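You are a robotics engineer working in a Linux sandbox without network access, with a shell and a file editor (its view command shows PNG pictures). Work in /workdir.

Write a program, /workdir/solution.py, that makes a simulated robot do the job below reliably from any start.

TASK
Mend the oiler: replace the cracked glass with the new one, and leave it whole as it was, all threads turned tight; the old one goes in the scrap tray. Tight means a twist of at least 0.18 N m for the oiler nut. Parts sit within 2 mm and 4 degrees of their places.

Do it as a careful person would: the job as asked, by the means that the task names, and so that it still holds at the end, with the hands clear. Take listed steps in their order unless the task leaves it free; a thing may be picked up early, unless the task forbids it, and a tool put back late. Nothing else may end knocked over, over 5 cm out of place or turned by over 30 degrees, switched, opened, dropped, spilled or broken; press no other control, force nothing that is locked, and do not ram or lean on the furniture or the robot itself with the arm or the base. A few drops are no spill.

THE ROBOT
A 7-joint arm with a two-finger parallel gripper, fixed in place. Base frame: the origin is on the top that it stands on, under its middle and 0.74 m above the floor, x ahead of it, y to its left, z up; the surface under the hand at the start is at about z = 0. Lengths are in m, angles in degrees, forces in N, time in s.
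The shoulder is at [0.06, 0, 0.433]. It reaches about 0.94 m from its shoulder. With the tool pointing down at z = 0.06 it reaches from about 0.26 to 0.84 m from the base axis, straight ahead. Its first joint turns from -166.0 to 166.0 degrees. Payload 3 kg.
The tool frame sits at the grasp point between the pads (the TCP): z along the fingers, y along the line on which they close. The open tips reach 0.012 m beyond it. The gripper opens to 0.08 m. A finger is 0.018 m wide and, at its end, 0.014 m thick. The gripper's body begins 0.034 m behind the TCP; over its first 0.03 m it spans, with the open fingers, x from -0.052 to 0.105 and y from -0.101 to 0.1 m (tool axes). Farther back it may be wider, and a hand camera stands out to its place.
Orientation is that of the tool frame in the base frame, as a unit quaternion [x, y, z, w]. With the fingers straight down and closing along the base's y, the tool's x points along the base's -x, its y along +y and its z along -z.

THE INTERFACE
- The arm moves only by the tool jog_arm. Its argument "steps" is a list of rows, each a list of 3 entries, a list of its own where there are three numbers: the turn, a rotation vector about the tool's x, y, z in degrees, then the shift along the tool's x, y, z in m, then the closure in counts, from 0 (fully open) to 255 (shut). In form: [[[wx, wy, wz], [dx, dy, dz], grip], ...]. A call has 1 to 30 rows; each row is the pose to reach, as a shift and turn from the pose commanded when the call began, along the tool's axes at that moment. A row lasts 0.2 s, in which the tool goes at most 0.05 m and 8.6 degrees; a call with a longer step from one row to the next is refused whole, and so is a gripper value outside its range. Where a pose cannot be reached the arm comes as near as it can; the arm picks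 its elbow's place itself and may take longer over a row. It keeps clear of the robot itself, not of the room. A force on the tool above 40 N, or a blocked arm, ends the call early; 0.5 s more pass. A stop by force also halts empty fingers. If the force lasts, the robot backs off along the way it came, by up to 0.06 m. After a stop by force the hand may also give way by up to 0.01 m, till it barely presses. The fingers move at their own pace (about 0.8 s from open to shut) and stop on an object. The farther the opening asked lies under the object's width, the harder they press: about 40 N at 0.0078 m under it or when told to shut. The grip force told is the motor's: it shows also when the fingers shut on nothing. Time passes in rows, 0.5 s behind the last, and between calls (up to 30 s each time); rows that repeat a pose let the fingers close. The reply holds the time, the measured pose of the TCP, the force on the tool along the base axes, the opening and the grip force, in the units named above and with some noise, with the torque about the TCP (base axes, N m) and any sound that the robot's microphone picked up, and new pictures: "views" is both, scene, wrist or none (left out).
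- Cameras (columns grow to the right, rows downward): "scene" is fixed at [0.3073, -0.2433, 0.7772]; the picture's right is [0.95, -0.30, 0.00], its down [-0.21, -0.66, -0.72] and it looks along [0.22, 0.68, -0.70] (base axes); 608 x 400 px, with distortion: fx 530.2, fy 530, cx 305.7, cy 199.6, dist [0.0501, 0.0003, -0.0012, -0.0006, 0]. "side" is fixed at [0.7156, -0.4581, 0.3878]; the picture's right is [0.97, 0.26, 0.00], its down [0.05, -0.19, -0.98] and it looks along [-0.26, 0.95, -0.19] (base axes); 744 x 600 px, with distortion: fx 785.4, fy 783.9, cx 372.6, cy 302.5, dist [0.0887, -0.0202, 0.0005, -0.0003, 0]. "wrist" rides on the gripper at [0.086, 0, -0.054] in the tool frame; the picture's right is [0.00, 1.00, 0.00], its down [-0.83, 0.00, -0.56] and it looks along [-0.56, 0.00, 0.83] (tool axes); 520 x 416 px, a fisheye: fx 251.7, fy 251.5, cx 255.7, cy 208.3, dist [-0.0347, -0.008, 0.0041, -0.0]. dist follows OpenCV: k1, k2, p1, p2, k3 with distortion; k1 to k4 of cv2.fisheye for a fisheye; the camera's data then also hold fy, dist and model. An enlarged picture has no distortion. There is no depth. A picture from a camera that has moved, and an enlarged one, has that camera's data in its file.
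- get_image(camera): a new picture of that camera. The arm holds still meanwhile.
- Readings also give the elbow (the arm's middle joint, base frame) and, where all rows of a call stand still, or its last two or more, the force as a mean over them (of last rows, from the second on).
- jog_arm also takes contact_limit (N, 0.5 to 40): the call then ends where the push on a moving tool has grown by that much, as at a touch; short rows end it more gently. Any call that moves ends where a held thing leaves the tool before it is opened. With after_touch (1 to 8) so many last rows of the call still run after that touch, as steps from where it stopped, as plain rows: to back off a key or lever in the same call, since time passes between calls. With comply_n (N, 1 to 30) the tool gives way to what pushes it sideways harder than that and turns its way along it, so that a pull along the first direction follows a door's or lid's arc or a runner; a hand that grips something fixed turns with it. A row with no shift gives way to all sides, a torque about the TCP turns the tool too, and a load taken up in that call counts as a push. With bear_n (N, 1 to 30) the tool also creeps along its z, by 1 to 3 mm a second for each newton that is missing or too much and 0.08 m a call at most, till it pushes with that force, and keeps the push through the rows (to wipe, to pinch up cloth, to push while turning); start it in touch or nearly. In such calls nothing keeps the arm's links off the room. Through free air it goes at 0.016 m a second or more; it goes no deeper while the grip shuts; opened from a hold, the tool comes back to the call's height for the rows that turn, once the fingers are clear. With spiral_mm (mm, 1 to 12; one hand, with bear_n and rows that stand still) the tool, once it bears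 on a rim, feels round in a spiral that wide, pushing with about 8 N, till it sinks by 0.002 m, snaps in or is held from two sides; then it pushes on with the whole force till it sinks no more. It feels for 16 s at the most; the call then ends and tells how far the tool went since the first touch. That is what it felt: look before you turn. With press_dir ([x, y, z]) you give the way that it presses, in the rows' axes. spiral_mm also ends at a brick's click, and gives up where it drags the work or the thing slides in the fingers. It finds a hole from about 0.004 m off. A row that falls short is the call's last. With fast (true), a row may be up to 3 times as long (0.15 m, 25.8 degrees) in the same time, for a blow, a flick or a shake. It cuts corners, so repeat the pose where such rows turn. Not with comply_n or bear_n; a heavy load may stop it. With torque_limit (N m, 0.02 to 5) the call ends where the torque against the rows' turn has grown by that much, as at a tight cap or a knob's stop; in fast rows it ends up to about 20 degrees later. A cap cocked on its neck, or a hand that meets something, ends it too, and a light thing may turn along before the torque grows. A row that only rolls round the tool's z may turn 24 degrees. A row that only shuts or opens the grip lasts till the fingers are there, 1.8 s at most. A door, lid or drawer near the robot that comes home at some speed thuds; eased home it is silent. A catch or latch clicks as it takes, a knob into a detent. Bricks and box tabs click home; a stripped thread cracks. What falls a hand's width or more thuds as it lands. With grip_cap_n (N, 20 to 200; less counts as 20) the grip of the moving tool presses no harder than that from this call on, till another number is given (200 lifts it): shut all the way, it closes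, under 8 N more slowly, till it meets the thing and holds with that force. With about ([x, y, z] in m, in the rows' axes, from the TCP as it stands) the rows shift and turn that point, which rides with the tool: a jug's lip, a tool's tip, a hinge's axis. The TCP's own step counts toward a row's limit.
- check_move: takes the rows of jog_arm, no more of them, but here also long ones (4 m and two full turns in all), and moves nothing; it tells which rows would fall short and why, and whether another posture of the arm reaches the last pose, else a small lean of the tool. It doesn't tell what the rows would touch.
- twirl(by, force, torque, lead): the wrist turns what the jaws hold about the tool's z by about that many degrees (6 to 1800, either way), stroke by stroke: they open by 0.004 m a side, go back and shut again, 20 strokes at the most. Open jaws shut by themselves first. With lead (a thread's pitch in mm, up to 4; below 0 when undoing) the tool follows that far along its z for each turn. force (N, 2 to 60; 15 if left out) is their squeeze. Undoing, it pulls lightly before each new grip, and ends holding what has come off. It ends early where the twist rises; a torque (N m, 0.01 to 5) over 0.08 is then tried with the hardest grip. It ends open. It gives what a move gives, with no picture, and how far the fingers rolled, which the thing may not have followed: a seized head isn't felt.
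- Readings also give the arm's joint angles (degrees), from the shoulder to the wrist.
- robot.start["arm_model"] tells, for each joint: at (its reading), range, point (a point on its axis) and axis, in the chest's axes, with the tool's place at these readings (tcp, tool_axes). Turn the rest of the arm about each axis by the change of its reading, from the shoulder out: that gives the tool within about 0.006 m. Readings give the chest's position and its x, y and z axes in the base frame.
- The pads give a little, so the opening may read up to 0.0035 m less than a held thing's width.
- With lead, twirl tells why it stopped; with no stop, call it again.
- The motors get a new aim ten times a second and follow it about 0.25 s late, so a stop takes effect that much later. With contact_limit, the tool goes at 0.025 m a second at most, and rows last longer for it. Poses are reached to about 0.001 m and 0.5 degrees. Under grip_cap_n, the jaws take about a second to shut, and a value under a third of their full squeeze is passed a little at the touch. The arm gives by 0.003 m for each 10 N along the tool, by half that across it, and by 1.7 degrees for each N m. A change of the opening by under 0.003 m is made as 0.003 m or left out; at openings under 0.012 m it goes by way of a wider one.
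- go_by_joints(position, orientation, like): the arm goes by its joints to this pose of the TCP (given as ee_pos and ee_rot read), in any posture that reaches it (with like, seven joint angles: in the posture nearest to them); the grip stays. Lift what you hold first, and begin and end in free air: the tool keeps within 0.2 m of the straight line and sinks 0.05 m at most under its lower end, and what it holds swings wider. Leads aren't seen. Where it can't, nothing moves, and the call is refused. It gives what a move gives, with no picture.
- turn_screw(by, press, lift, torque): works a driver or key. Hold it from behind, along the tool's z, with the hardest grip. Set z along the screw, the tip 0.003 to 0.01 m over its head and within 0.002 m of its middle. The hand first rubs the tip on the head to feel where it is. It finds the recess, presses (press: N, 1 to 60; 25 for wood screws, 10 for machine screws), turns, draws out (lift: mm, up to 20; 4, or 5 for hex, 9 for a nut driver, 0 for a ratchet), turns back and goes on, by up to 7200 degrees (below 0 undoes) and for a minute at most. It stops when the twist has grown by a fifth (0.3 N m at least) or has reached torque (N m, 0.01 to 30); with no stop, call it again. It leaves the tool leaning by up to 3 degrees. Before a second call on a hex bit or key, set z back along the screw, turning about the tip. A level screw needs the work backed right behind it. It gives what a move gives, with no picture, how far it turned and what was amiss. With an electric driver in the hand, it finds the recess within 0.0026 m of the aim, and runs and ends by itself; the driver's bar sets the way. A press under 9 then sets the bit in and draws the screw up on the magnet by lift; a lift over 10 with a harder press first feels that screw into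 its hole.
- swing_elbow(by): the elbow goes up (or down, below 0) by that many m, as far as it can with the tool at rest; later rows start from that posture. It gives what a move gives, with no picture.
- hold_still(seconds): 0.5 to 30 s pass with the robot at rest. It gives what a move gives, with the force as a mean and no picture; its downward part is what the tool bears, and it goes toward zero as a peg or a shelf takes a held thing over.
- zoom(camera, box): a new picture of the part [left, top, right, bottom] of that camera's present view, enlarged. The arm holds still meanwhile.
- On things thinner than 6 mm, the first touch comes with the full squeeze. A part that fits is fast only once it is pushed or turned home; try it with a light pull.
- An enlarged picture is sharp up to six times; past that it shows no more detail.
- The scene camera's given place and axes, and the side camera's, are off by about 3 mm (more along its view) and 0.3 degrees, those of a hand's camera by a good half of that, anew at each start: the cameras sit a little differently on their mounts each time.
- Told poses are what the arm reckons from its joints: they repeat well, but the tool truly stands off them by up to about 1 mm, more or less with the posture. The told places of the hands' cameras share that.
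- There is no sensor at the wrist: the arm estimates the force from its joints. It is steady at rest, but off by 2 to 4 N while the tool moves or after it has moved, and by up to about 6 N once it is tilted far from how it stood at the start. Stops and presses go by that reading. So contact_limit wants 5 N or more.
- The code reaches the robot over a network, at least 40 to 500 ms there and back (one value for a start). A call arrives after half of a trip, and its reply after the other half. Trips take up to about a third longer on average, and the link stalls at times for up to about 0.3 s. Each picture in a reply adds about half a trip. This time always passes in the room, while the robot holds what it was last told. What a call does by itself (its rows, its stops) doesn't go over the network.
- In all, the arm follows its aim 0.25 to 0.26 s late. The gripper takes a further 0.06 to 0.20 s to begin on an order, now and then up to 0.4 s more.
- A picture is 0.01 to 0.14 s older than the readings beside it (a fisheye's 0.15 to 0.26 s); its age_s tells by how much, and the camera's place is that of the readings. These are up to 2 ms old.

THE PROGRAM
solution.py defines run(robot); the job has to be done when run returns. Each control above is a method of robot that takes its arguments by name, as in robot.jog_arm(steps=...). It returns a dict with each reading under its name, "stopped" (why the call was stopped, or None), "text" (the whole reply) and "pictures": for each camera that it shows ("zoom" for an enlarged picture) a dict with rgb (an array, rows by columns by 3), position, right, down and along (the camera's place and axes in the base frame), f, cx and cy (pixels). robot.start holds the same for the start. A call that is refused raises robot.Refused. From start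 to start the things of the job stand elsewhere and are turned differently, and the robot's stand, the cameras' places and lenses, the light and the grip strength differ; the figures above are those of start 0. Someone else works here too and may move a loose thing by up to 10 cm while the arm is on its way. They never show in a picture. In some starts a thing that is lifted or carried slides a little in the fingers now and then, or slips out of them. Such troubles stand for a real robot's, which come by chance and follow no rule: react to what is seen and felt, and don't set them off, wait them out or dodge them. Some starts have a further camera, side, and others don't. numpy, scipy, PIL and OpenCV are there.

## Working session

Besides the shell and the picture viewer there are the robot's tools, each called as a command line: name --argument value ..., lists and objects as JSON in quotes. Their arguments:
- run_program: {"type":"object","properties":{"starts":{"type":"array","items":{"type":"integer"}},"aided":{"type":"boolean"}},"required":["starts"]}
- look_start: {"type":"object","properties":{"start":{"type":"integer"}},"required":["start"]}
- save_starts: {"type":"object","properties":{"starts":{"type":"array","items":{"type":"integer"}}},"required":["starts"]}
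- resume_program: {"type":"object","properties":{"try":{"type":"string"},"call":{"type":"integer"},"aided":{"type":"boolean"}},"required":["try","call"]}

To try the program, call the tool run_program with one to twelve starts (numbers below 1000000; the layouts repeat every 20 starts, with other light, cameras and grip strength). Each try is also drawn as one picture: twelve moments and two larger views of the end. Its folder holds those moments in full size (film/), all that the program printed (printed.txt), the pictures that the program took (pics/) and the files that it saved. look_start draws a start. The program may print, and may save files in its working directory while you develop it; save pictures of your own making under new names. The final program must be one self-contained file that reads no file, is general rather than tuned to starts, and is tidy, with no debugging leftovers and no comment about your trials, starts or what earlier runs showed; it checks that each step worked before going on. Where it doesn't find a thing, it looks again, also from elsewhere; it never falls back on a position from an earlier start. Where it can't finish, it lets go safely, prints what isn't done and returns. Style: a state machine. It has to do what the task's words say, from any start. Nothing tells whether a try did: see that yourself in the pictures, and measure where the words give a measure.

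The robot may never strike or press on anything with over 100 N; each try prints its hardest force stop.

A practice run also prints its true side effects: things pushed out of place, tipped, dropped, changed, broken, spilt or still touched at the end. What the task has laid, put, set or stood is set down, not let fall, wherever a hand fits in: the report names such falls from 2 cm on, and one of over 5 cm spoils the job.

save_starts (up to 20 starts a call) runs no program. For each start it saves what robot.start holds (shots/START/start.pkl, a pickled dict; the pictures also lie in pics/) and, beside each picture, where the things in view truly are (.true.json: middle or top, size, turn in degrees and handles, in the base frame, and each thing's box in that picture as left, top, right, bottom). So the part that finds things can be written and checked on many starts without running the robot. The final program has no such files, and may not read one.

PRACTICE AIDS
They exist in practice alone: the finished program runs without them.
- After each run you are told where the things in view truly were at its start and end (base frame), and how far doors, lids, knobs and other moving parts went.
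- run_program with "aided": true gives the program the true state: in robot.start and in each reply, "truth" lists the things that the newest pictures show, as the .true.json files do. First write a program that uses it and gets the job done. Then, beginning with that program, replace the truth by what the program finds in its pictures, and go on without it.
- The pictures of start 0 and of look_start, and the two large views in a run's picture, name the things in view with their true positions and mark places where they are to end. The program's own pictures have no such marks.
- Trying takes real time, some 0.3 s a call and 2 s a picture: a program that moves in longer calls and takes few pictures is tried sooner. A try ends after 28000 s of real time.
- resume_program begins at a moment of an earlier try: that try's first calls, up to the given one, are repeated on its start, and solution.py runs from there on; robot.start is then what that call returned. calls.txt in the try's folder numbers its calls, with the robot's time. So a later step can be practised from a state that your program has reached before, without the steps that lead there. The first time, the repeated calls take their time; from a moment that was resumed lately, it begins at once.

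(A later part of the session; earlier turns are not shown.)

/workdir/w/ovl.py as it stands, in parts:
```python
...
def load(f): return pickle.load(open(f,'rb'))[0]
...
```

View /workdir/w/v.png

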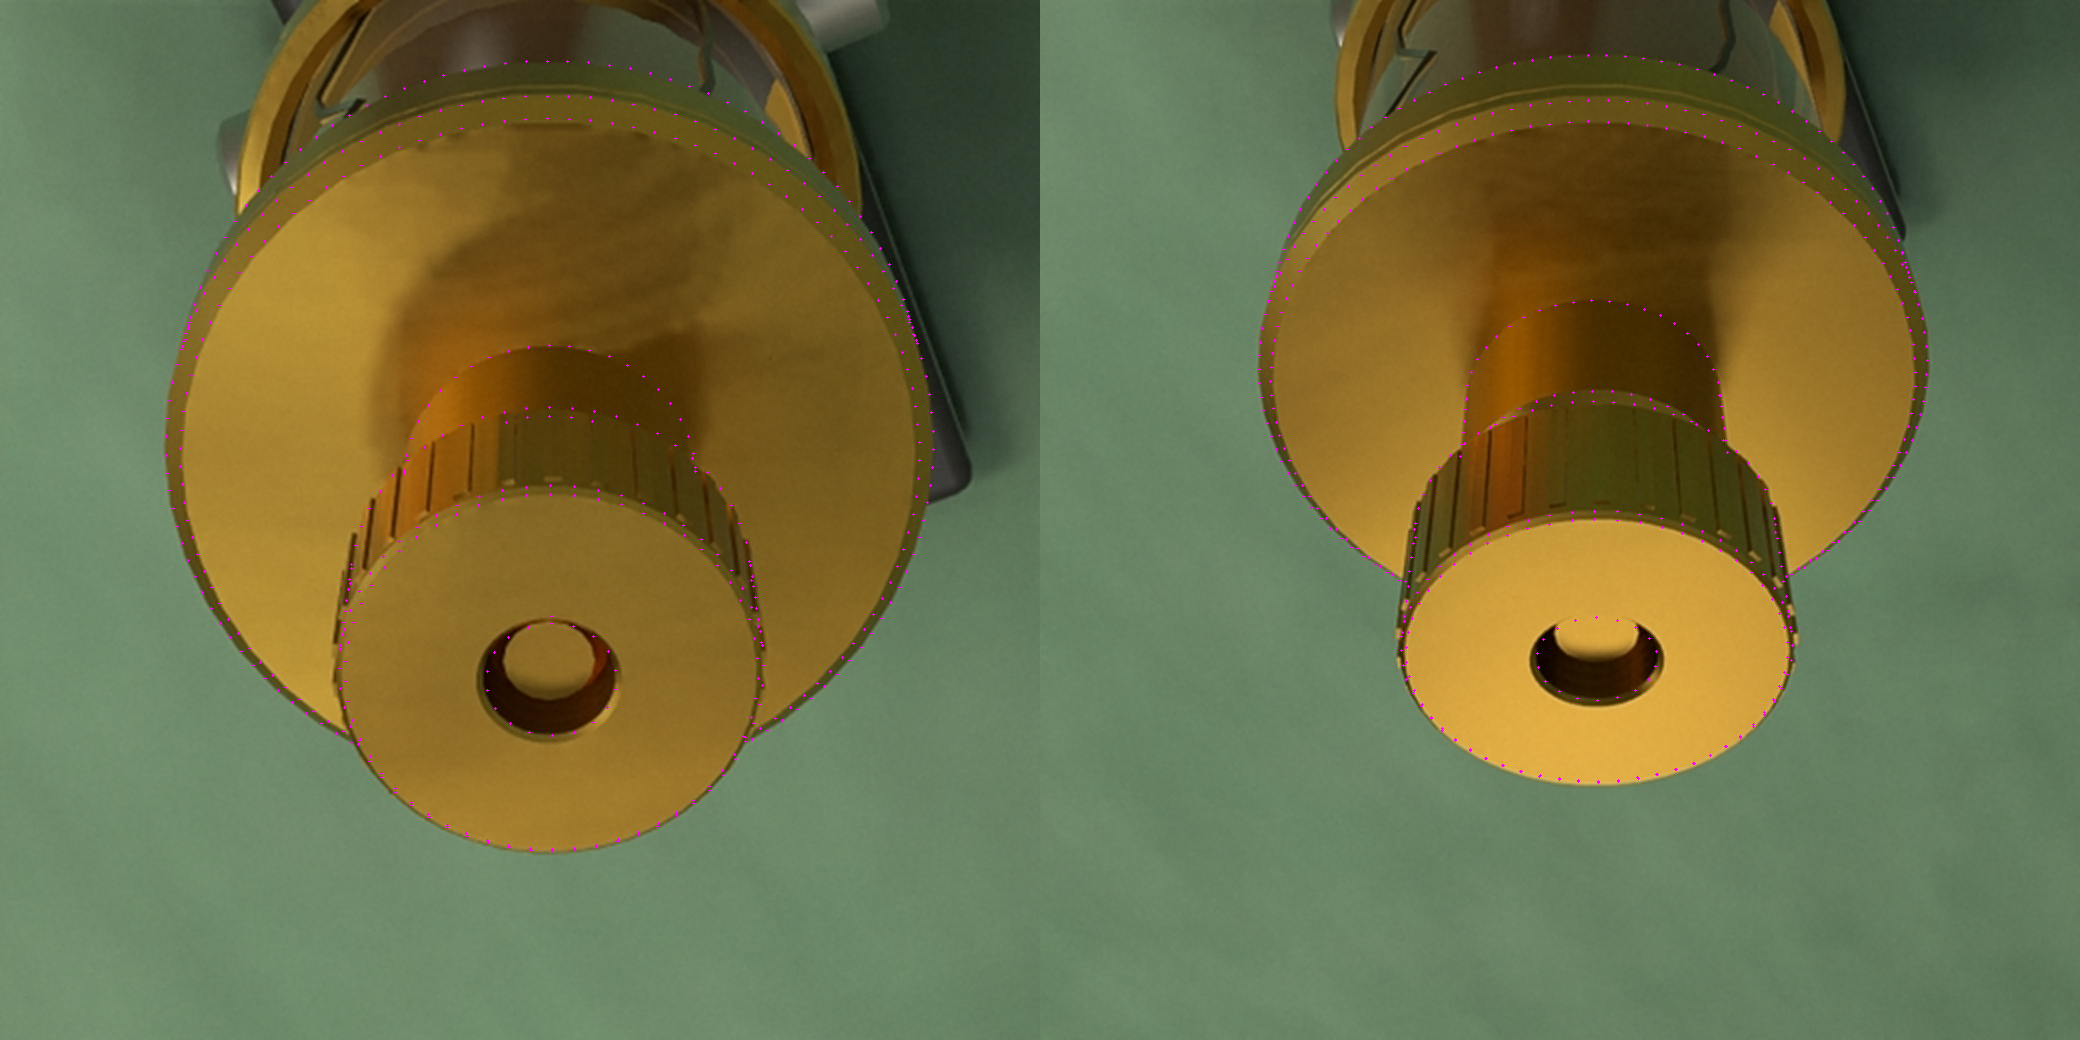

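```bash
cd /workdir && ls && cat src/a_vision.py && cat w/lib.py && cat w/t_cal.py
```

```text
pics
runs
shots
solution.py
src
start0
w
"""Mend a drip oiler: take off nut and cover, swap the cracked glass for the new one, close it up.

The parts are bodies of revolution. They are found by fitting their outlines to pictures of the
hand camera, and every grip, release and seat is checked before the next state begins.
Lengths are in m and angles in degrees; part drawings are in mm.
"""
from collections import namedtuple

import cv2
import numpy as np
from scipy import ndimage
from scipy.spatial.transform import Rotation

MM = 0.001
UP = np.array([0.0, 0.0, 1.0])

Pose = namedtuple("Pose", "pos axis")
Fit = namedtuple("Fit", "pose score evidence")


def unit(v):
    return v / np.linalg.norm(v, axis=-1, keepdims=True)


def heading(angle):
    return np.array([np.cos(np.radians(angle)), np.sin(np.radians(angle)), 0.0])


def bearing(v):
    return np.degrees(np.arctan2(v[1], v[0]))


def at(xy, z):
    return np.array([xy[0], xy[1], z])


def apart(a, b):
    """Distance as seen from above."""
    return np.linalg.norm(np.asarray(a)[..., :2] - np.asarray(b)[..., :2], axis=-1)


def lean(axis):
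    """Angle between an axis and the vertical."""
    return np.degrees(np.arccos(np.clip(axis[2], -1, 1)))


def square_grid(half, step):
    """Level offsets that fill a square, as rows by columns by 3."""
    ticks = step * np.arange(-round(half / step), round(half / step) + 1)
    x, y = np.meshgrid(ticks, ticks, indexing="ij")
    return np.stack([x, y, np.zeros_like(x)], -1)


# ---------------------------------------------------------------- shapes

class Shape:
    """A body of revolution, drawn as polygons of (radius, height) in mm; its pose is at its foot."""

    CELL = 0.1

    def __init__(self, *polygons, clear=False):
        self.polygons = [np.array(p, float) for p in polygons]
        self.clear = clear
        corners = np.vstack(self.polygons)
        self.rings = corners[corners[:, 0] > 0] * MM
        self.walls = [np.array([a[0], a[1], b[1]]) * MM for p in self.polygons
                      for a, b in zip(p, np.roll(p, -1, 0)) if a[0] == b[0] and b[1] - a[1] > 2]
        self.radius, self.height = corners.max(0) * MM
        section = np.zeros((int(corners[:, 1].max() / self.CELL) + 5,
                            int(corners[:, 0].max() / self.CELL) + 3), np.uint8)
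        for p in self.polygons:
            cv2.fillPoly(section, [np.round(p / self.CELL + [0, 2]).astype(np.int32)], 1)
        self.section = cv2.erode(section, np.ones((5, 5), np.uint8)).astype(bool)

    def raised(self, height):
        return [p + [0, height / MM] for p in self.polygons]

    def middle(self, pose):
        return pose.pos + pose.axis * self.height / 2

    def hides(self, pose, points):
        """Which points lie inside the opaque material."""
        if self.clear:
            return np.zeros(points.shape[:-1], bool)
        h = (points - pose.pos) @ pose.axis
        r = np.linalg.norm(points - pose.pos - h[..., None] * pose.axis, axis=-1)
        rows, cols = self.section.shape
        return self.section[np.clip(np.round(h / MM / self.CELL + 2), 0, rows - 1).astype(int),
                            np.clip(np.round(r / MM / self.CELL), 0, cols - 1).astype(int)]

    def outline(self, pose, view, step, hiders=()):
        """Points and tangents of the edges that the view can see."""
        to_eye = view.eye - pose.pos
        across = to_eye - (to_eye @ pose.axis) * pose.axis + 1e-7 * np.cross(pose.axis, [1, 2, 3])
        u = unit(across)
        v = np.cross(pose.axis, u)
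        points, tangents = [], []
        for r, h in self.rings:
            t = np.linspace(0, 2 * np.pi, max(10, int(2 * np.pi * r / step)), endpoint=False)[:, None]
            points.append(pose.pos + h * pose.axis + r * (np.cos(t) * u + np.sin(t) * v))
            tangents.append(np.cos(t) * v - np.sin(t) * u)
        for r, low, high in self.walls:
            c = r / np.linalg.norm(across)
            h = np.arange(low + step / 2, high, step)[:, None]
            for side in (1, -1) if c < 0.95 else ():
                points.append(pose.pos + h * pose.axis + r * (c * u + side * np.sqrt(1 - c * c) * v))
                tangents.append(np.tile(pose.axis, (len(h), 1)))
        points, tangents = np.vstack(points), np.vstack(tangents)
        reach = np.r_[0.5, 1.0, 1.7, np.arange(2.5, 90, 1.5)] * MM
        rays = points[:, None] + reach[:, None] * unit(view.eye - points)[:, None]
        hidden = self.hides(pose, rays) | view.hand_hides(rays)
        for shape, place in hiders:
            hidden |= shape.hides(place, rays)
        seen = ~hidden.any(1)
        return points[seen], tangents[seen]


NUT = Shape([(4.3, 0), (9.8, 0), (9.8, 4), (14, 4), (14, 15.6), (13.6, 16), (4.3, 16)])
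COVER = Shape([(26, 0), (29, 0), (29, 7.8), (27.8, 9), (11, 9), (11, 21), (10, 22), (4.7, 22),
               (4.7, 6), (26, 6)])
GLASS = Shape([(22, 0), (25, 0), (25, 55), (22, 55)], clear=True)
STEM = Shape([(0, 68), (4, 68), (4, 150.5), (2.9, 152), (0, 152)])
CUP = Shape([(0, 62), (29, 62), (29, 74), (27.1, 74), (25.6, 72.5), (25.6, 68), (0, 68)])

GLASS_SEAT, COVER_SEAT, NUT_SEAT = 0.068, 0.117, 0.139
HEAD = Shape(*COVER.raised(COVER_SEAT), *NUT.raised(NUT_SEAT))


# ---------------------------------------------------------------- pictures

class View:
    """A picture with its camera; `hand` is the tool's (position, rotation, opening) for the hand camera."""

    def __init__(self, picture, hand=None, mount=np.zeros(6)):
        self.picture, self.hand = picture, hand
        self.rgb = cv2.GaussianBlur(picture["rgb"].astype(np.float32), (0, 0), 0.9)
        self.tone = np.sqrt(self.rgb + 8)
        self.remount(mount)
        slopes = np.linalg.norm(self.tone[2:, ::3] - self.tone[:-2, ::3], axis=-1) / 2
        self.grain = max(0.015, np.percentile(slopes[self.rgb[1:-1, ::3].max(-1) > 30], 35))

    def remount(self, mount):
        """Applies the hand camera's offset (shift and turn, in tool axes) from its told place."""
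        self.eye = np.array(self.picture["position"], float)
        self.axes = np.array([self.picture[k] for k in ("right", "down", "along")], float)
        if self.hand:
            rotation = self.hand[1]
            self.eye += rotation.apply(mount[:3])
            self.axes = Rotation.from_rotvec(rotation.apply(mount[3:])).apply(self.axes)

    def project(self, points):
        return project(self.picture, (points - self.eye) @ self.axes.T)

    def shows(self, points):
        """Which points fall in the picture."""
        rows, cols = self.rgb.shape[:2]
        uv = self.project(points)
        ahead = unit(points - self.eye) @ self.axes[2] > 0.5
        return ahead & (uv > 1).all(-1) & (uv < [cols - 2, rows - 2]).all(-1)

    def hand_hides(self, points):
        """Which points lie inside the fingers or the palm."""
        if not self.hand:
            return np.zeros(points.shape[:-1], bool)
        position, rotation, opening = self.hand
        x, y, z = np.moveaxis((points - position) @ rotation.as_matrix(), -1, 0)
        out = np.abs(y) - opening / 2 - 0.75 * np.clip(-z - 0.009, 0, 0.018)
        finger = (np.abs(x) < 0.0105) & (out > 0) & (out < 0.016) & (z < 0.013) & (z > -0.04)
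        palm = (np.abs(x) < 0.026) & (np.abs(y) < 0.1) & (z < -0.034) & (z > -0.1)
        return finger | palm

    def normals(self, points, tangents):
        """Pixel places of edge points and the edges' unit normals there."""
        uv = self.project(points)
        along = unit(self.project(points + 1e-5 * tangents) - uv + 1e-12)
        return uv, along[:, ::-1] * [-1, 1]

    def edges_near(self, uv, normal, reach):
        """Offsets along the normals (px) and strengths (0 to 1) of the edges near the given places."""
        steps = np.arange(-reach - 2, reach + 3.0)
        line = uv[:, None] + steps[:, None] * normal[:, None]
        tone = np.mean([sample(self.tone, line + k * normal[:, None, ::-1] * [1, -1])
                        for k in (-4, -2, 0, 2, 4)], 0)
        slope = np.linalg.norm(tone[:, 2:] - tone[:, :-2], axis=-1) / 2
        before, here, after = slope[:, :-2], slope[:, 1:-1], slope[:, 2:]
        peak = (here >= before) & (here > after)
        shift = np.where(peak, (after - before) / (2 * np.maximum(2 * here - before - after, 1e-9)), 0)
        return steps[2:-2] + shift, peak * self.strength(here)

    def strength(self, slope):
        ratio = (slope / (1.6 * self.grain)) ** 4
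        return ratio / (1 + ratio)

    def edge_maps(self, spread):
        """Edge strength for eight directions of the normal, spread over some pixels."""
        gx, gy = (cv2.Sobel(self.tone, cv2.CV_32F, *d) / 8 for d in ((1, 0), (0, 1)))
        size = 2 * int(round(spread)) + 1
        disc = cv2.getStructuringElement(cv2.MORPH_ELLIPSE, (size, size))
        maps = []
        for angle in np.arange(8) * np.pi / 8:
            c, s = float(np.cos(angle)), float(np.sin(angle))
            line = np.zeros((7, 7), np.float32)
            cv2.line(line, (round(3 + 3 * s), round(3 - 3 * c)), (round(3 - 3 * s), round(3 + 3 * c)), 1)
            across, along = (np.linalg.norm(cv2.filter2D(g, -1, line / line.sum()), axis=-1)
                             for g in (gx * c + gy * s, gy * c - gx * s))
            strength = self.strength(np.maximum(across - along, 0)).astype(np.float32)
            maps.append(cv2.GaussianBlur(cv2.dilate(strength, disc), (0, 0), max(spread / 2, 0.5)))
        return np.array(maps)


def project(camera, q):
    """Pixel places of points given in the camera's axes."""
    x, y, z = np.moveaxis(q, -1, 0)
    k = camera.get("dist")
    if camera.get("model") == "fisheye":
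        r = np.hypot(x, y) + 1e-12
        t = np.arctan2(r, z)
        scale = t * (1 + k[0] * t ** 2 + k[1] * t ** 4 + k[2] * t ** 6 + k[3] * t ** 8) / r
        u, v = x * scale, y * scale
    else:
        u, v = x / np.maximum(z, 1e-3), y / np.maximum(z, 1e-3)
        if k is not None:
            r2 = np.minimum(u * u + v * v, 2)
            scale = 1 + k[0] * r2 + k[1] * r2 ** 2 + k[4] * r2 ** 3
            u, v = (u * scale + 2 * k[2] * u * v + k[3] * (r2 + 2 * u * u),
                    v * scale + 2 * k[3] * u * v + k[2] * (r2 + 2 * v * v))
    return np.stack([camera["f"] * u + camera["cx"], camera.get("fy", camera["f"]) * v + camera["cy"]], -1)


def sample(image, uv):
    """The image at a rows by columns by 2 array of pixel places."""
    return cv2.remap(image, uv.astype(np.float32), None, cv2.INTER_LINEAR, borderMode=cv2.BORDER_REPLICATE)


# ---------------------------------------------------------------- outline fitting

def edge_terms(shape, pose, view, reach, hiders):
    """For each visible edge point: how it moves in the picture (px per m), and the edges near it."""
    points, tangents = shape.outline(pose, view, 1.2 * MM, hiders)
    inside = view.shows(points)
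    points, tangents = points[inside], tangents[inside]
    if len(points) < 20:
        return None
    uv, normal = view.normals(points, tangents)
    gain = np.stack([((view.project(points + 1e-5 * e) - uv) * normal).sum(1) for e in np.eye(3)], 1) / 1e-5
    scale = np.median(np.linalg.norm(gain, axis=1))
    offsets, strengths = view.edges_near(uv, normal, int(np.ceil(reach * scale)) + 2)
    return points, gain, scale, offsets, strengths


def refine(shape, pose, views, slack, hiders=(), mount=None, blur=1.2 * MM):
    """Moves a pose until the shape's outline lies on the edges in the views.

    slack is how far the pose may be off: sideways, in height and in lean. A given mount of
    the hand camera is adjusted in place along with it.
    """
    free = 6 if mount is None else 12
    spread = np.r_[slack[0], slack[0], slack[1], [np.radians(slack[2])] * 3, [2 * MM] * 3, [0.003] * 3][:free]
    moved = np.zeros(free)
    for sigma in np.geomspace(blur, 0.12 * MM, 5):
        terms = [(view, edge_terms(shape, pose, view, 3 * sigma, hiders)) for view in views]
        terms = [(view, t) for view, t in terms if t]
        if not terms:
            return Fit(pose, 0.0, 0.0)
        pivot = shape.middle(pose)
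        step = np.zeros(free)
        for _ in range(6):
            lhs, rhs = np.diag(spread ** -2), -moved / spread ** 2
            for view, (points, gain, scale, offsets, strengths) in terms:
                rows = [gain, np.cross(points - pivot, gain)]
                if mount is not None:
                    tool = view.hand[1].as_matrix()
                    rows += [-gain @ tool, -np.cross(points - view.eye, gain) @ tool]
                rows = np.hstack(rows)
                width = max(sigma * scale, 0.7)
                near = strengths * np.exp(-0.5 * ((offsets - (rows @ step)[:, None]) / width) ** 2)
                total = near.sum(1) + 1e-9
                weight = total / (total + 0.15) / (4 * width) ** 2
                lhs += rows.T @ (rows * weight[:, None])
                rhs += rows.T @ (weight * (near * offsets).sum(1) / total)
            step = np.linalg.solve(lhs, rhs)
        moved += step
        axis = Rotation.from_rotvec(step[3:6]).apply(pose.axis)
        pose = Pose(pivot + step[:3] - axis * shape.height / 2, axis)
        if mount is not None:
            mount += step[6:]
            for view in views:
                view.remount(mount)
    return rate(shape, pose, views, hiders)


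def rate(shape, pose, views, hiders=()):
    """How much of the outline lies on edges: as a share, and as a sum over what is there by chance."""
    hits = []
    for view in views:
        terms = edge_terms(shape, pose, view, 0.6 * MM, hiders)
        if terms:
            _, _, scale, offsets, strengths = terms
            hits.append((strengths * np.exp(-0.5 * (offsets / max(0.2 * MM * scale, 0.8)) ** 2)).max(1))
    hits = np.concatenate(hits) if hits else np.zeros(1)
    return Fit(pose, hits.mean(), (hits - 0.3).sum())


def scan(shape, poses, view, shifts, step, keep, hiders=()):
    """The few best of the given poses, each tried at all of the shifts."""
    scale = view.picture["f"] / np.linalg.norm(shape.middle(poses[0]) - view.eye)
    maps = view.edge_maps(0.5 * step * scale)
    maps -= np.array([cv2.blur(m, (int(10 * MM * scale) + 3,) * 2) for m in maps]) / 2
    limit = np.array(maps.shape[:0:-1]) - 1
    found = []
    for pose in poses:
        points, tangents = shape.outline(pose, view, max(3 * MM, 3 / scale), hiders)
        if len(points) < 10:
            continue
        _, normal = view.normals(points, tangents)
        bins = np.round(np.arctan2(normal[:, 1], normal[:, 0]) * 8 / np.pi).astype(int) % 8
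        uv = np.round(view.project(points + shifts[:, None])).astype(int)
        inside = ((uv >= 0) & (uv <= limit)).all(-1)
        uv = np.clip(uv, 0, limit)
        scores = (maps[bins, uv[..., 1], uv[..., 0]] * inside).mean(1)
        for _ in range(keep):
            best = scores.argmax()
            found.append((scores[best], Pose(pose.pos + shifts[best], pose.axis)))
            scores[np.linalg.norm(shifts - shifts[best], axis=1) < 2.5 * step] = -1
    return [pose for _, pose in sorted(found, key=lambda f: -f[0])[:keep]]


def search(shape, poses, views, half, slack, hiders=(), keep=4):
    """The best fit within `half` of any of the poses, sideways."""
    step = max(1.5 * MM, half / 14)
    starts = scan(shape, poses, views[0], square_grid(half, step).reshape(-1, 3), step, keep, hiders)
    fits = [refine(shape, start, views, slack, hiders, blur=0.8 * step) for start in starts]
    return max(fits, key=lambda f: f.evidence, default=Fit(poses[0], 0.0, 0.0))
import numpy as np, cv2, pickle
from scipy.spatial.transform import Rotation as Rot

def down(yaw):
    return Rot.from_euler('z', yaw, degrees=True) * Rot.from_quat([0, 1, 0, 0])

def project(pic, P):
    P = np.atleast_2d(np.asarray(P, float)) - pic['position']
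    x, y, z = P @ pic['right'], P @ pic['down'], P @ pic['along']
    d = pic.get('dist'); m = pic.get('model')
    if m == 'fisheye':
        r = np.hypot(x, y); t = np.arctan2(r, z)
        td = t * (1 + d[0]*t**2 + d[1]*t**4 + d[2]*t**6 + d[3]*t**8)
        u, v = x / r * td, y / r * td
    else:
        u, v = x / z, y / z
        if d is not None:
            r2 = u*u + v*v; k = 1 + d[0]*r2 + d[1]*r2**2 + d[4]*r2**3
            u, v = u*k + 2*d[2]*u*v + d[3]*(r2+2*u*u), v*k + d[2]*(r2+2*v*v) + 2*d[3]*u*v
    return np.stack([pic['f']*u + pic['cx'], pic.get('fy', pic['f'])*v + pic['cy']], -1)

class A:
    def __init__(s, robot):
        s.r = robot; s.last = robot.start; s.g = 0; s.n = 0
    def pose(s):
        return np.array(s.last['ee_pos']), Rot.from_quat(s.last['ee_rot'])
    def call(s, name, **k):
        o = getattr(s.r, name)(**k)
        if 'ee_pos' in o: s.last = o
        print('--', name, {a: b for a, b in k.items() if a != 'steps'}, '\n   ', ' | '.join(l for l in o['text'].split('\n') if not l.startswith(('chest','joints allow','elbow'))))
        return o
    def yaw(s):
        p, R = s.pose(); x = R.apply([-1, 0, 0]); y = np.degrees(np.arctan2(x[1], x[0]))
        ref = np.degrees(np.arctan2(p[1], p[0] - 0.06)) - s.last['joint angles'][6]
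        return y + 360 * np.round((ref - y) / 360)
    def move(s, p, yaw=None, v=0.04, g=None, hold=0, **k):
        p0, R0 = s.pose(); y0 = s.yaw(); p = np.array(p, float)
        if g is not None: s.g = g
        if yaw is None: yaw = y0
        n = int(max(1, np.ceil(np.linalg.norm(p - p0)/v), np.ceil(abs(yaw - y0)/8)))
        if n + hold > 30:
            s.move((p + p0)/2, (yaw + y0)/2, v, **k)
            return s.move(p, yaw, v, hold=hold, **k)
        rows = [[list((R0.inv()*down(y0 + (yaw - y0)*i/n)).as_rotvec(degrees=True)), list(R0.inv().apply(p - p0)*i/n), s.g] for i in list(range(1, n+1)) + [n]*hold]
        return s.call('jog_arm', steps=rows, **k)
    def grip(s, g, **k):
        s.g = g
        return s.call('jog_arm', steps=[[[0,0,0],[0,0,0],g]], **k)
    def save(s, name, pic):
        pickle.dump((pic, {a: b for a, b in s.last.items() if a != 'pictures'}), open(name + '.pkl', 'wb'))
    def shot(s, name, cam='wrist'):
        o = s.r.get_image(camera=cam); p = o['pictures'][cam]; s.save(name, p); return p
    def zoom(s, name, cam, pic, P, half):
        c = project(pic, P)[0]
        h, w = pic['rgb'].shape[:2]; c = np.clip(c, half, [w-half, h-half])
        o = s.r.zoom(camera=cam, box=[int(c[0]-half), int(c[1]-half), int(c[0]+half), int(c[1]+half)])
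        p = o['pictures']['zoom']; s.save(name, p); return p
    def truth(s):
        T = s.r.get_image(camera='side').get('truth', [])
        print('    TRUTH', [(t['name'], t['centre'], t['tilt']) for t in T if 'centre' in t and t['name'] != 'scrap tray'])
import sys,pickle,time,glob
sys.path.insert(0,'src')
from a_vision import *
np.set_printoptions(precision=2,suppress=True,linewidth=150)
def view(f,mount=np.zeros(6)):
    p,l=pickle.load(open(f,'rb'))
    return View(p,(np.array(l['ee_pos']),Rotation.from_quat(l['ee_rot']),l['width']),mount)
def draw(v,shape,pose,hiders=(),k=1):
    im=cv2.resize(v.picture['rgb'][:,:,::-1].copy(),None,fx=k,fy=k,interpolation=cv2.INTER_CUBIC)
    for u in v.project(shape.outline(pose,v,1.5*MM,hiders)[0]): cv2.circle(im,tuple(np.round((u+0.5)*k-0.5).astype(int).tolist()),0 if k==1 else 1,(255,0,255),-1)
    return im
def calib(d,names=('cal0','cal1','cal2','cal3','cal4')):
    T={t['name']:t for t in pickle.load(open(d+'/truth.pkl','rb'))}
    o=at(T['oiler nut']['centre'],0)
    V=[view(f'{d}/{n}.pkl') for n in names]
    single=[search(HEAD,[Pose(o+[0.003,-0.004,0],UP)],[v],0.012,(0.01,0.002,0.2)) for v in V]
    m=np.zeros(6)
    f=refine(HEAD,Pose(at(np.mean([s.pose.pos for s in single],0),0),UP),V,(0.01,1e-5,0.01),mount=m,blur=2*MM)
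    return T,o,V,single,m,f
if __name__=='__main__':
  for s in [0,1,3,4,6,9,10,12,13,16,17,19]:
    t=time.time()
    T,o,V,single,m,f=calib(f'runs/015_start{s}')
    res=[refine(HEAD,f.pose,[v],(0.01,0.01,0.01),blur=0.5*MM) for v in V]
    print(s,'single',np.round([x.score for x in single],2),'joint %.2f'%f.score,'err',(f.pose.pos-o)*1e3,'mount',m[:3]*1e3,np.degrees(m[3:]),'res',np.abs([(r.pose.pos-f.pose.pos)*1e3 for r in res]).max(0),'%.1fs'%(time.time()-t))
    if s==3: cv2.imwrite('w/v.png',np.hstack([draw(V[i],HEAD,f.pose,k=2) for i in (0,1)]))
```

View /workdir/start0/pics/000_scene.png

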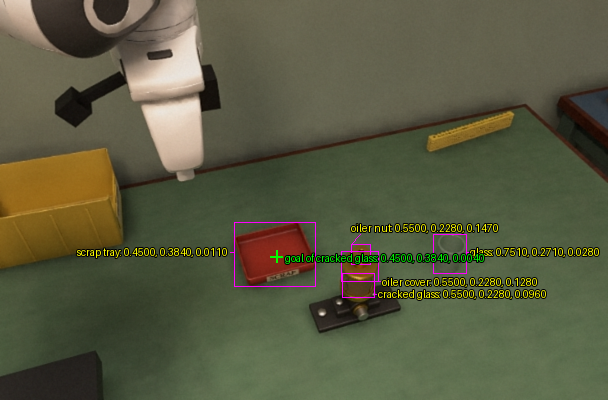

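```bash
cd /workdir && cat w/show.py w/log.sh; cat solution.py; cat > w/m.py <<'E'
import pickle,cv2,numpy as np,sys
cam=sys.argv[1]
ims=[]
for s in range(20):
    d=pickle.load(open(f'shots/{s}/start.pkl','rb'))
    if cam not in d['pictures']: print(s,'no',cam); ims.append(np.zeros((260,390,3),np.uint8)); continue
    im=cv2.resize(d['pictures'][cam]['rgb'][:,:,::-1],(390,260),interpolation=cv2.INTER_AREA)
    cv2.putText(im,str(s),(5,20),0,0.7,(255,255,255),2)
    ims.append(im)
cv2.imwrite('w/v.png',np.vstack([np.hstack(ims[i:i+4]) for i in range(0,20,4)]))
E
python3 w/m.py scene; python3 - <<'E'
import pickle,json,glob,numpy as np
for s in range(20):
    d=pickle.load(open(f'/workdir/shots/{s}/start.pkl','rb'))
    T={}
    for f in glob.glob(f'/workdir/shots/{s}/pics/*.true.json'):
        for t in json.load(open(f))['things']:
            if 'centre' in t: T[t['name']]=t
    pr=lambda n:'%s(%.2f,%.2f r%.2f az%3.0f)'%(n[:5],*T[n]['centre'][:2],np.hypot(*T[n]['centre'][:2]),np.degrees(np.arctan2(T[n]['centre'][1],T[n]['centre'][0]))) if n in T else '-'
    print(s,np.round(d['ee_pos'],2),pr('oiler nut'),pr('glass'),pr('scrap tray'),pr('parts bin'),pr('folding rule'),list(d['pictures']))
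E
```

```text
import sys,pickle,cv2,numpy as np
d=sys.argv[1]; cols=int(sys.argv[2]); H=int(sys.argv[3]); ims=[]
for n in sys.argv[4:]:
    if n.endswith('.png'): im=cv2.imread(f'{d}/{n}')
    else: im=pickle.load(open(f'{d}/{n}.pkl','rb'))[0]['rgb'][:,:,::-1].copy()
    im=cv2.resize(im,(int(im.shape[1]*H/im.shape[0]),H),interpolation=cv2.INTER_AREA if H<im.shape[0] else cv2.INTER_CUBIC)
    cv2.putText(im,n,(5,20),0,0.6,(255,255,255),1); ims.append(im)
rows=[np.hstack(ims[j:j+cols]) for j in range(0,len(ims),cols)]
W=max(r.shape[1] for r in rows)
cv2.imwrite('w/v.png',np.vstack([np.pad(r,((0,0),(0,W-r.shape[1]),(0,0))) for r in rows]))
cat $1/printed.txt | sed 's/| joint angles[^|]*//; s/| ft_torque[^|]*//; s/| mean force[^|]*//' | cut -c1-330 | grep -v '^-- jog_arm {}'
import numpy as np, cv2, pickle
from scipy.spatial.transform import Rotation as Rot

def down(yaw):
    return Rot.from_euler('z', yaw, degrees=True) * Rot.from_quat([0, 1, 0, 0])

def project(pic, P):
    P = np.atleast_2d(np.asarray(P, float)) - pic['position']
    x, y, z = P @ pic['right'], P @ pic['down'], P @ pic['along']
    d = pic.get('dist'); m = pic.get('model')
    if m == 'fisheye':
        r = np.hypot(x, y); t = np.arctan2(r, z)
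        td = t * (1 + d[0]*t**2 + d[1]*t**4 + d[2]*t**6 + d[3]*t**8)
        u, v = x / r * td, y / r * td
    else:
        u, v = x / z, y / z
        if d is not None:
            r2 = u*u + v*v; k = 1 + d[0]*r2 + d[1]*r2**2 + d[4]*r2**3
            u, v = u*k + 2*d[2]*u*v + d[3]*(r2+2*u*u), v*k + d[2]*(r2+2*v*v) + 2*d[3]*u*v
    return np.stack([pic['f']*u + pic['cx'], pic.get('fy', pic['f'])*v + pic['cy']], -1)

class A:
    def __init__(s, robot):
        s.r = robot; s.last = robot.start; s.g = 0; s.n = 0
    def pose(s):
        return np.array(s.last['ee_pos']), Rot.from_quat(s.last['ee_rot'])
    def call(s, name, **k):
        o = getattr(s.r, name)(**k)
        if 'ee_pos' in o: s.last = o
        print('--', name, {a: b for a, b in k.items() if a != 'steps'}, '\n   ', ' | '.join(l for l in o['text'].split('\n') if not l.startswith(('chest','joints allow','elbow'))))
        return o
    def yaw(s):
        p, R = s.pose(); x = R.apply([-1, 0, 0]); y = np.degrees(np.arctan2(x[1], x[0]))
        ref = np.degrees(np.arctan2(p[1], p[0] - 0.06)) - s.last['joint angles'][6]
        return y + 360 * np.round((ref - y) / 360)
    def move(s, p, yaw=None, v=0.04, g=None, hold=0, **k):
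        p0, R0 = s.pose(); y0 = s.yaw(); p = np.array(p, float)
        if g is not None: s.g = g
        if yaw is None: yaw = y0
        n = int(max(1, np.ceil(np.linalg.norm(p - p0)/v), np.ceil(abs(yaw - y0)/8)))
        if n + hold > 30:
            s.move((p + p0)/2, (yaw + y0)/2, v, **k)
            return s.move(p, yaw, v, hold=hold, **k)
        rows = [[list((R0.inv()*down(y0 + (yaw - y0)*i/n)).as_rotvec(degrees=True)), list(R0.inv().apply(p - p0)*i/n), s.g] for i in list(range(1, n+1)) + [n]*hold]
        return s.call('jog_arm', steps=rows, **k)
    def grip(s, g, **k):
        s.g = g
        return s.call('jog_arm', steps=[[[0,0,0],[0,0,0],g]], **k)
    def save(s, name, pic):
        pickle.dump((pic, {a: b for a, b in s.last.items() if a != 'pictures'}), open(name + '.pkl', 'wb'))
    def shot(s, name, cam='wrist'):
        o = s.r.get_image(camera=cam); p = o['pictures'][cam]; s.save(name, p); return p
    def zoom(s, name, cam, pic, P, half):
        c = project(pic, P)[0]
        h, w = pic['rgb'].shape[:2]; c = np.clip(c, half, [w-half, h-half])
        o = s.r.zoom(camera=cam, box=[int(c[0]-half), int(c[1]-half), int(c[0]+half), int(c[1]+half)])
        p = o['pictures']['zoom']; s.save(name, p); return p
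    def truth(s):
        T = s.r.get_image(camera='side').get('truth', [])
        print('    TRUTH', [(t['name'], t['centre'], t['tilt']) for t in T if 'centre' in t and t['name'] != 'scrap tray'])

def run(robot):
    a = A(robot)
    def quiet(name, **k):
        o = getattr(robot, name)(**k); a.last = o
        if o['stopped']: print('  STOP', o['t'], o['ee_pos'], o['stopped'])
        return o
    a.call = quiet
    T = {t['name']: t for t in robot.start['truth']}
    pickle.dump(robot.start['truth'], open('truth.pkl', 'wb'))
    o = np.array(T['oiler nut']['centre']); g = np.array(T['glass']['centre'])
    az = np.degrees(np.arctan2(o[1], o[0] - 0.06))
    u = np.array([np.cos(np.radians(az)), np.sin(np.radians(az)), 0])
    a.move(np.array([o[0], o[1], 0.33]) - 0.02 * u, az)
    a.shot('over0')
    a.move([o[0], o[1], 0.24], az - 45)
    w = a.shot('far0'); a.zoom('cal0', 'wrist', w, [o[0], o[1], 0.135], 50)
    a.move([o[0], o[1], 0.178], az - 45)
    w = a.shot('near0'); a.zoom('cal1', 'wrist', w, [o[0], o[1], 0.137], 75)
    a.move([o[0], o[1], 0.178], az + 135)
    a.zoom('cal2', 'wrist', a.shot('near1'), [o[0], o[1], 0.137], 75)
    a.move([o[0], o[1], 0.24], az + 135)
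    a.zoom('cal3', 'wrist', a.shot('far1'), [o[0], o[1], 0.135], 50)
    a.move([o[0], o[1], 0.33], az + 135)
    a.shot('over1')
    a.move([o[0], o[1], 0.19], az + 45)
    a.zoom('cal4', 'wrist', a.shot('near2'), [o[0], o[1], 0.137], 70)
    a.move([o[0], o[1], 0.22], az + 45)
    a.move([g[0], g[1], 0.2], az + 45)
    a.zoom('glass0', 'wrist', a.shot('gfar'), [g[0], g[1], 0.03], 50)
0 [0.32 0.25 0.4 ] oiler(0.55,0.23 r0.60 az 23) glass(0.75,0.27 r0.80 az 20) scrap(0.45,0.38 r0.59 az 40) - - ['scene', 'wrist', 'side']
1 [0.22 0.42 0.44] oiler(0.41,0.37 r0.55 az 42) glass(0.50,0.30 r0.58 az 31) - - - ['scene', 'wrist', 'side']
2 [0.39 0.29 0.36] oiler(0.55,0.18 r0.58 az 18) glass(0.73,0.18 r0.75 az 14) scrap(0.30,0.21 r0.37 az 35) - - ['scene', 'wrist', 'side']
3 [0.28 0.38 0.37] oiler(0.50,0.18 r0.53 az 20) glass(0.42,0.27 r0.50 az 33) - parts(0.02,0.53 r0.53 az 88) - ['scene', 'wrist', 'side']
4 [0.27 0.47 0.41] oiler(0.55,0.18 r0.58 az 18) glass(0.55,-0.01 r0.55 az -2) - parts(0.07,0.53 r0.53 az 82) - ['scene', 'wrist', 'side']
5 [0.02 0.49 0.37] oiler(0.41,0.37 r0.55 az 42) glass(0.33,0.24 r0.40 az 36) - - - ['scene', 'wrist', 'side']
6 [0.21 0.49 0.35] oiler(0.16,0.48 r0.50 az 72) glass(0.30,0.50 r0.59 az 59) scrap(0.10,0.30 r0.32 az 71) - - ['scene', 'wrist', 'side']
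7 [0.42 0.22 0.42] oiler(0.48,0.23 r0.53 az 25) glass(0.54,0.36 r0.65 az 34) - - - ['scene', 'wrist', 'side']
8 [0.27 0.4  0.34] oiler(0.41,0.37 r0.55 az 42) glass(0.26,0.39 r0.47 az 56) scrap(0.51,0.53 r0.74 az 46) - - ['scene', 'wrist', 'side']
9 [0.44 0.04 0.37] oiler(0.41,0.30 r0.51 az 36) glass(0.24,0.24 r0.34 az 45) - - - ['scene', 'wrist', 'side']
10 [-0.1   0.46  0.35] oiler(0.20,0.44 r0.48 az 66) glass(0.19,0.34 r0.38 az 61) - - - ['scene', 'wrist', 'side']
11 [0.18 0.42 0.33] oiler(0.23,0.55 r0.60 az 67) glass(0.34,0.60 r0.69 az 61) - - - ['scene', 'wrist', 'side']
12 [-0.2   0.47  0.43] oiler(0.13,0.55 r0.56 az 77) glass(0.33,0.55 r0.64 az 59) - - - ['scene', 'wrist', 'side']
13 [0.42 0.08 0.42] oiler(0.55,0.07 r0.55 az  7) glass(0.69,0.12 r0.70 az 10) - - - ['scene', 'wrist', 'side']
14 [0.52 0.18 0.4 ] oiler(0.55,0.18 r0.58 az 18) glass(0.59,0.30 r0.67 az 27) scrap(0.43,0.31 r0.53 az 35) - - ['scene', 'wrist', 'side']
15 [0.38 0.38 0.4 ] oiler(0.55,0.18 r0.58 az 18) glass(0.52,0.29 r0.60 az 29) scrap(0.30,0.23 r0.38 az 37) - - ['scene', 'wrist', 'side']
16 [0.53 0.06 0.34] oiler(0.45,0.18 r0.48 az 22) glass(0.48,0.32 r0.58 az 34) - - - ['scene', 'wrist', 'side']
17 [0.21 0.32 0.38] oiler(0.55,0.13 r0.56 az 13) glass(0.66,0.20 r0.69 az 17) scrap(0.43,0.28 r0.52 az 33) parts(0.07,0.48 r0.48 az 82) - ['scene', 'wrist', 'side']
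18 [0.35 0.34 0.38] oiler(0.23,0.48 r0.53 az 65) glass(0.41,0.51 r0.65 az 51) - - - ['scene', 'wrist', 'side']
19 [0.04 0.45 0.39] oiler(0.23,0.41 r0.47 az 61) glass(0.09,0.55 r0.56 az 81) scrap(0.07,0.30 r0.31 az 76) - - ['scene', 'wrist', 'side']
```

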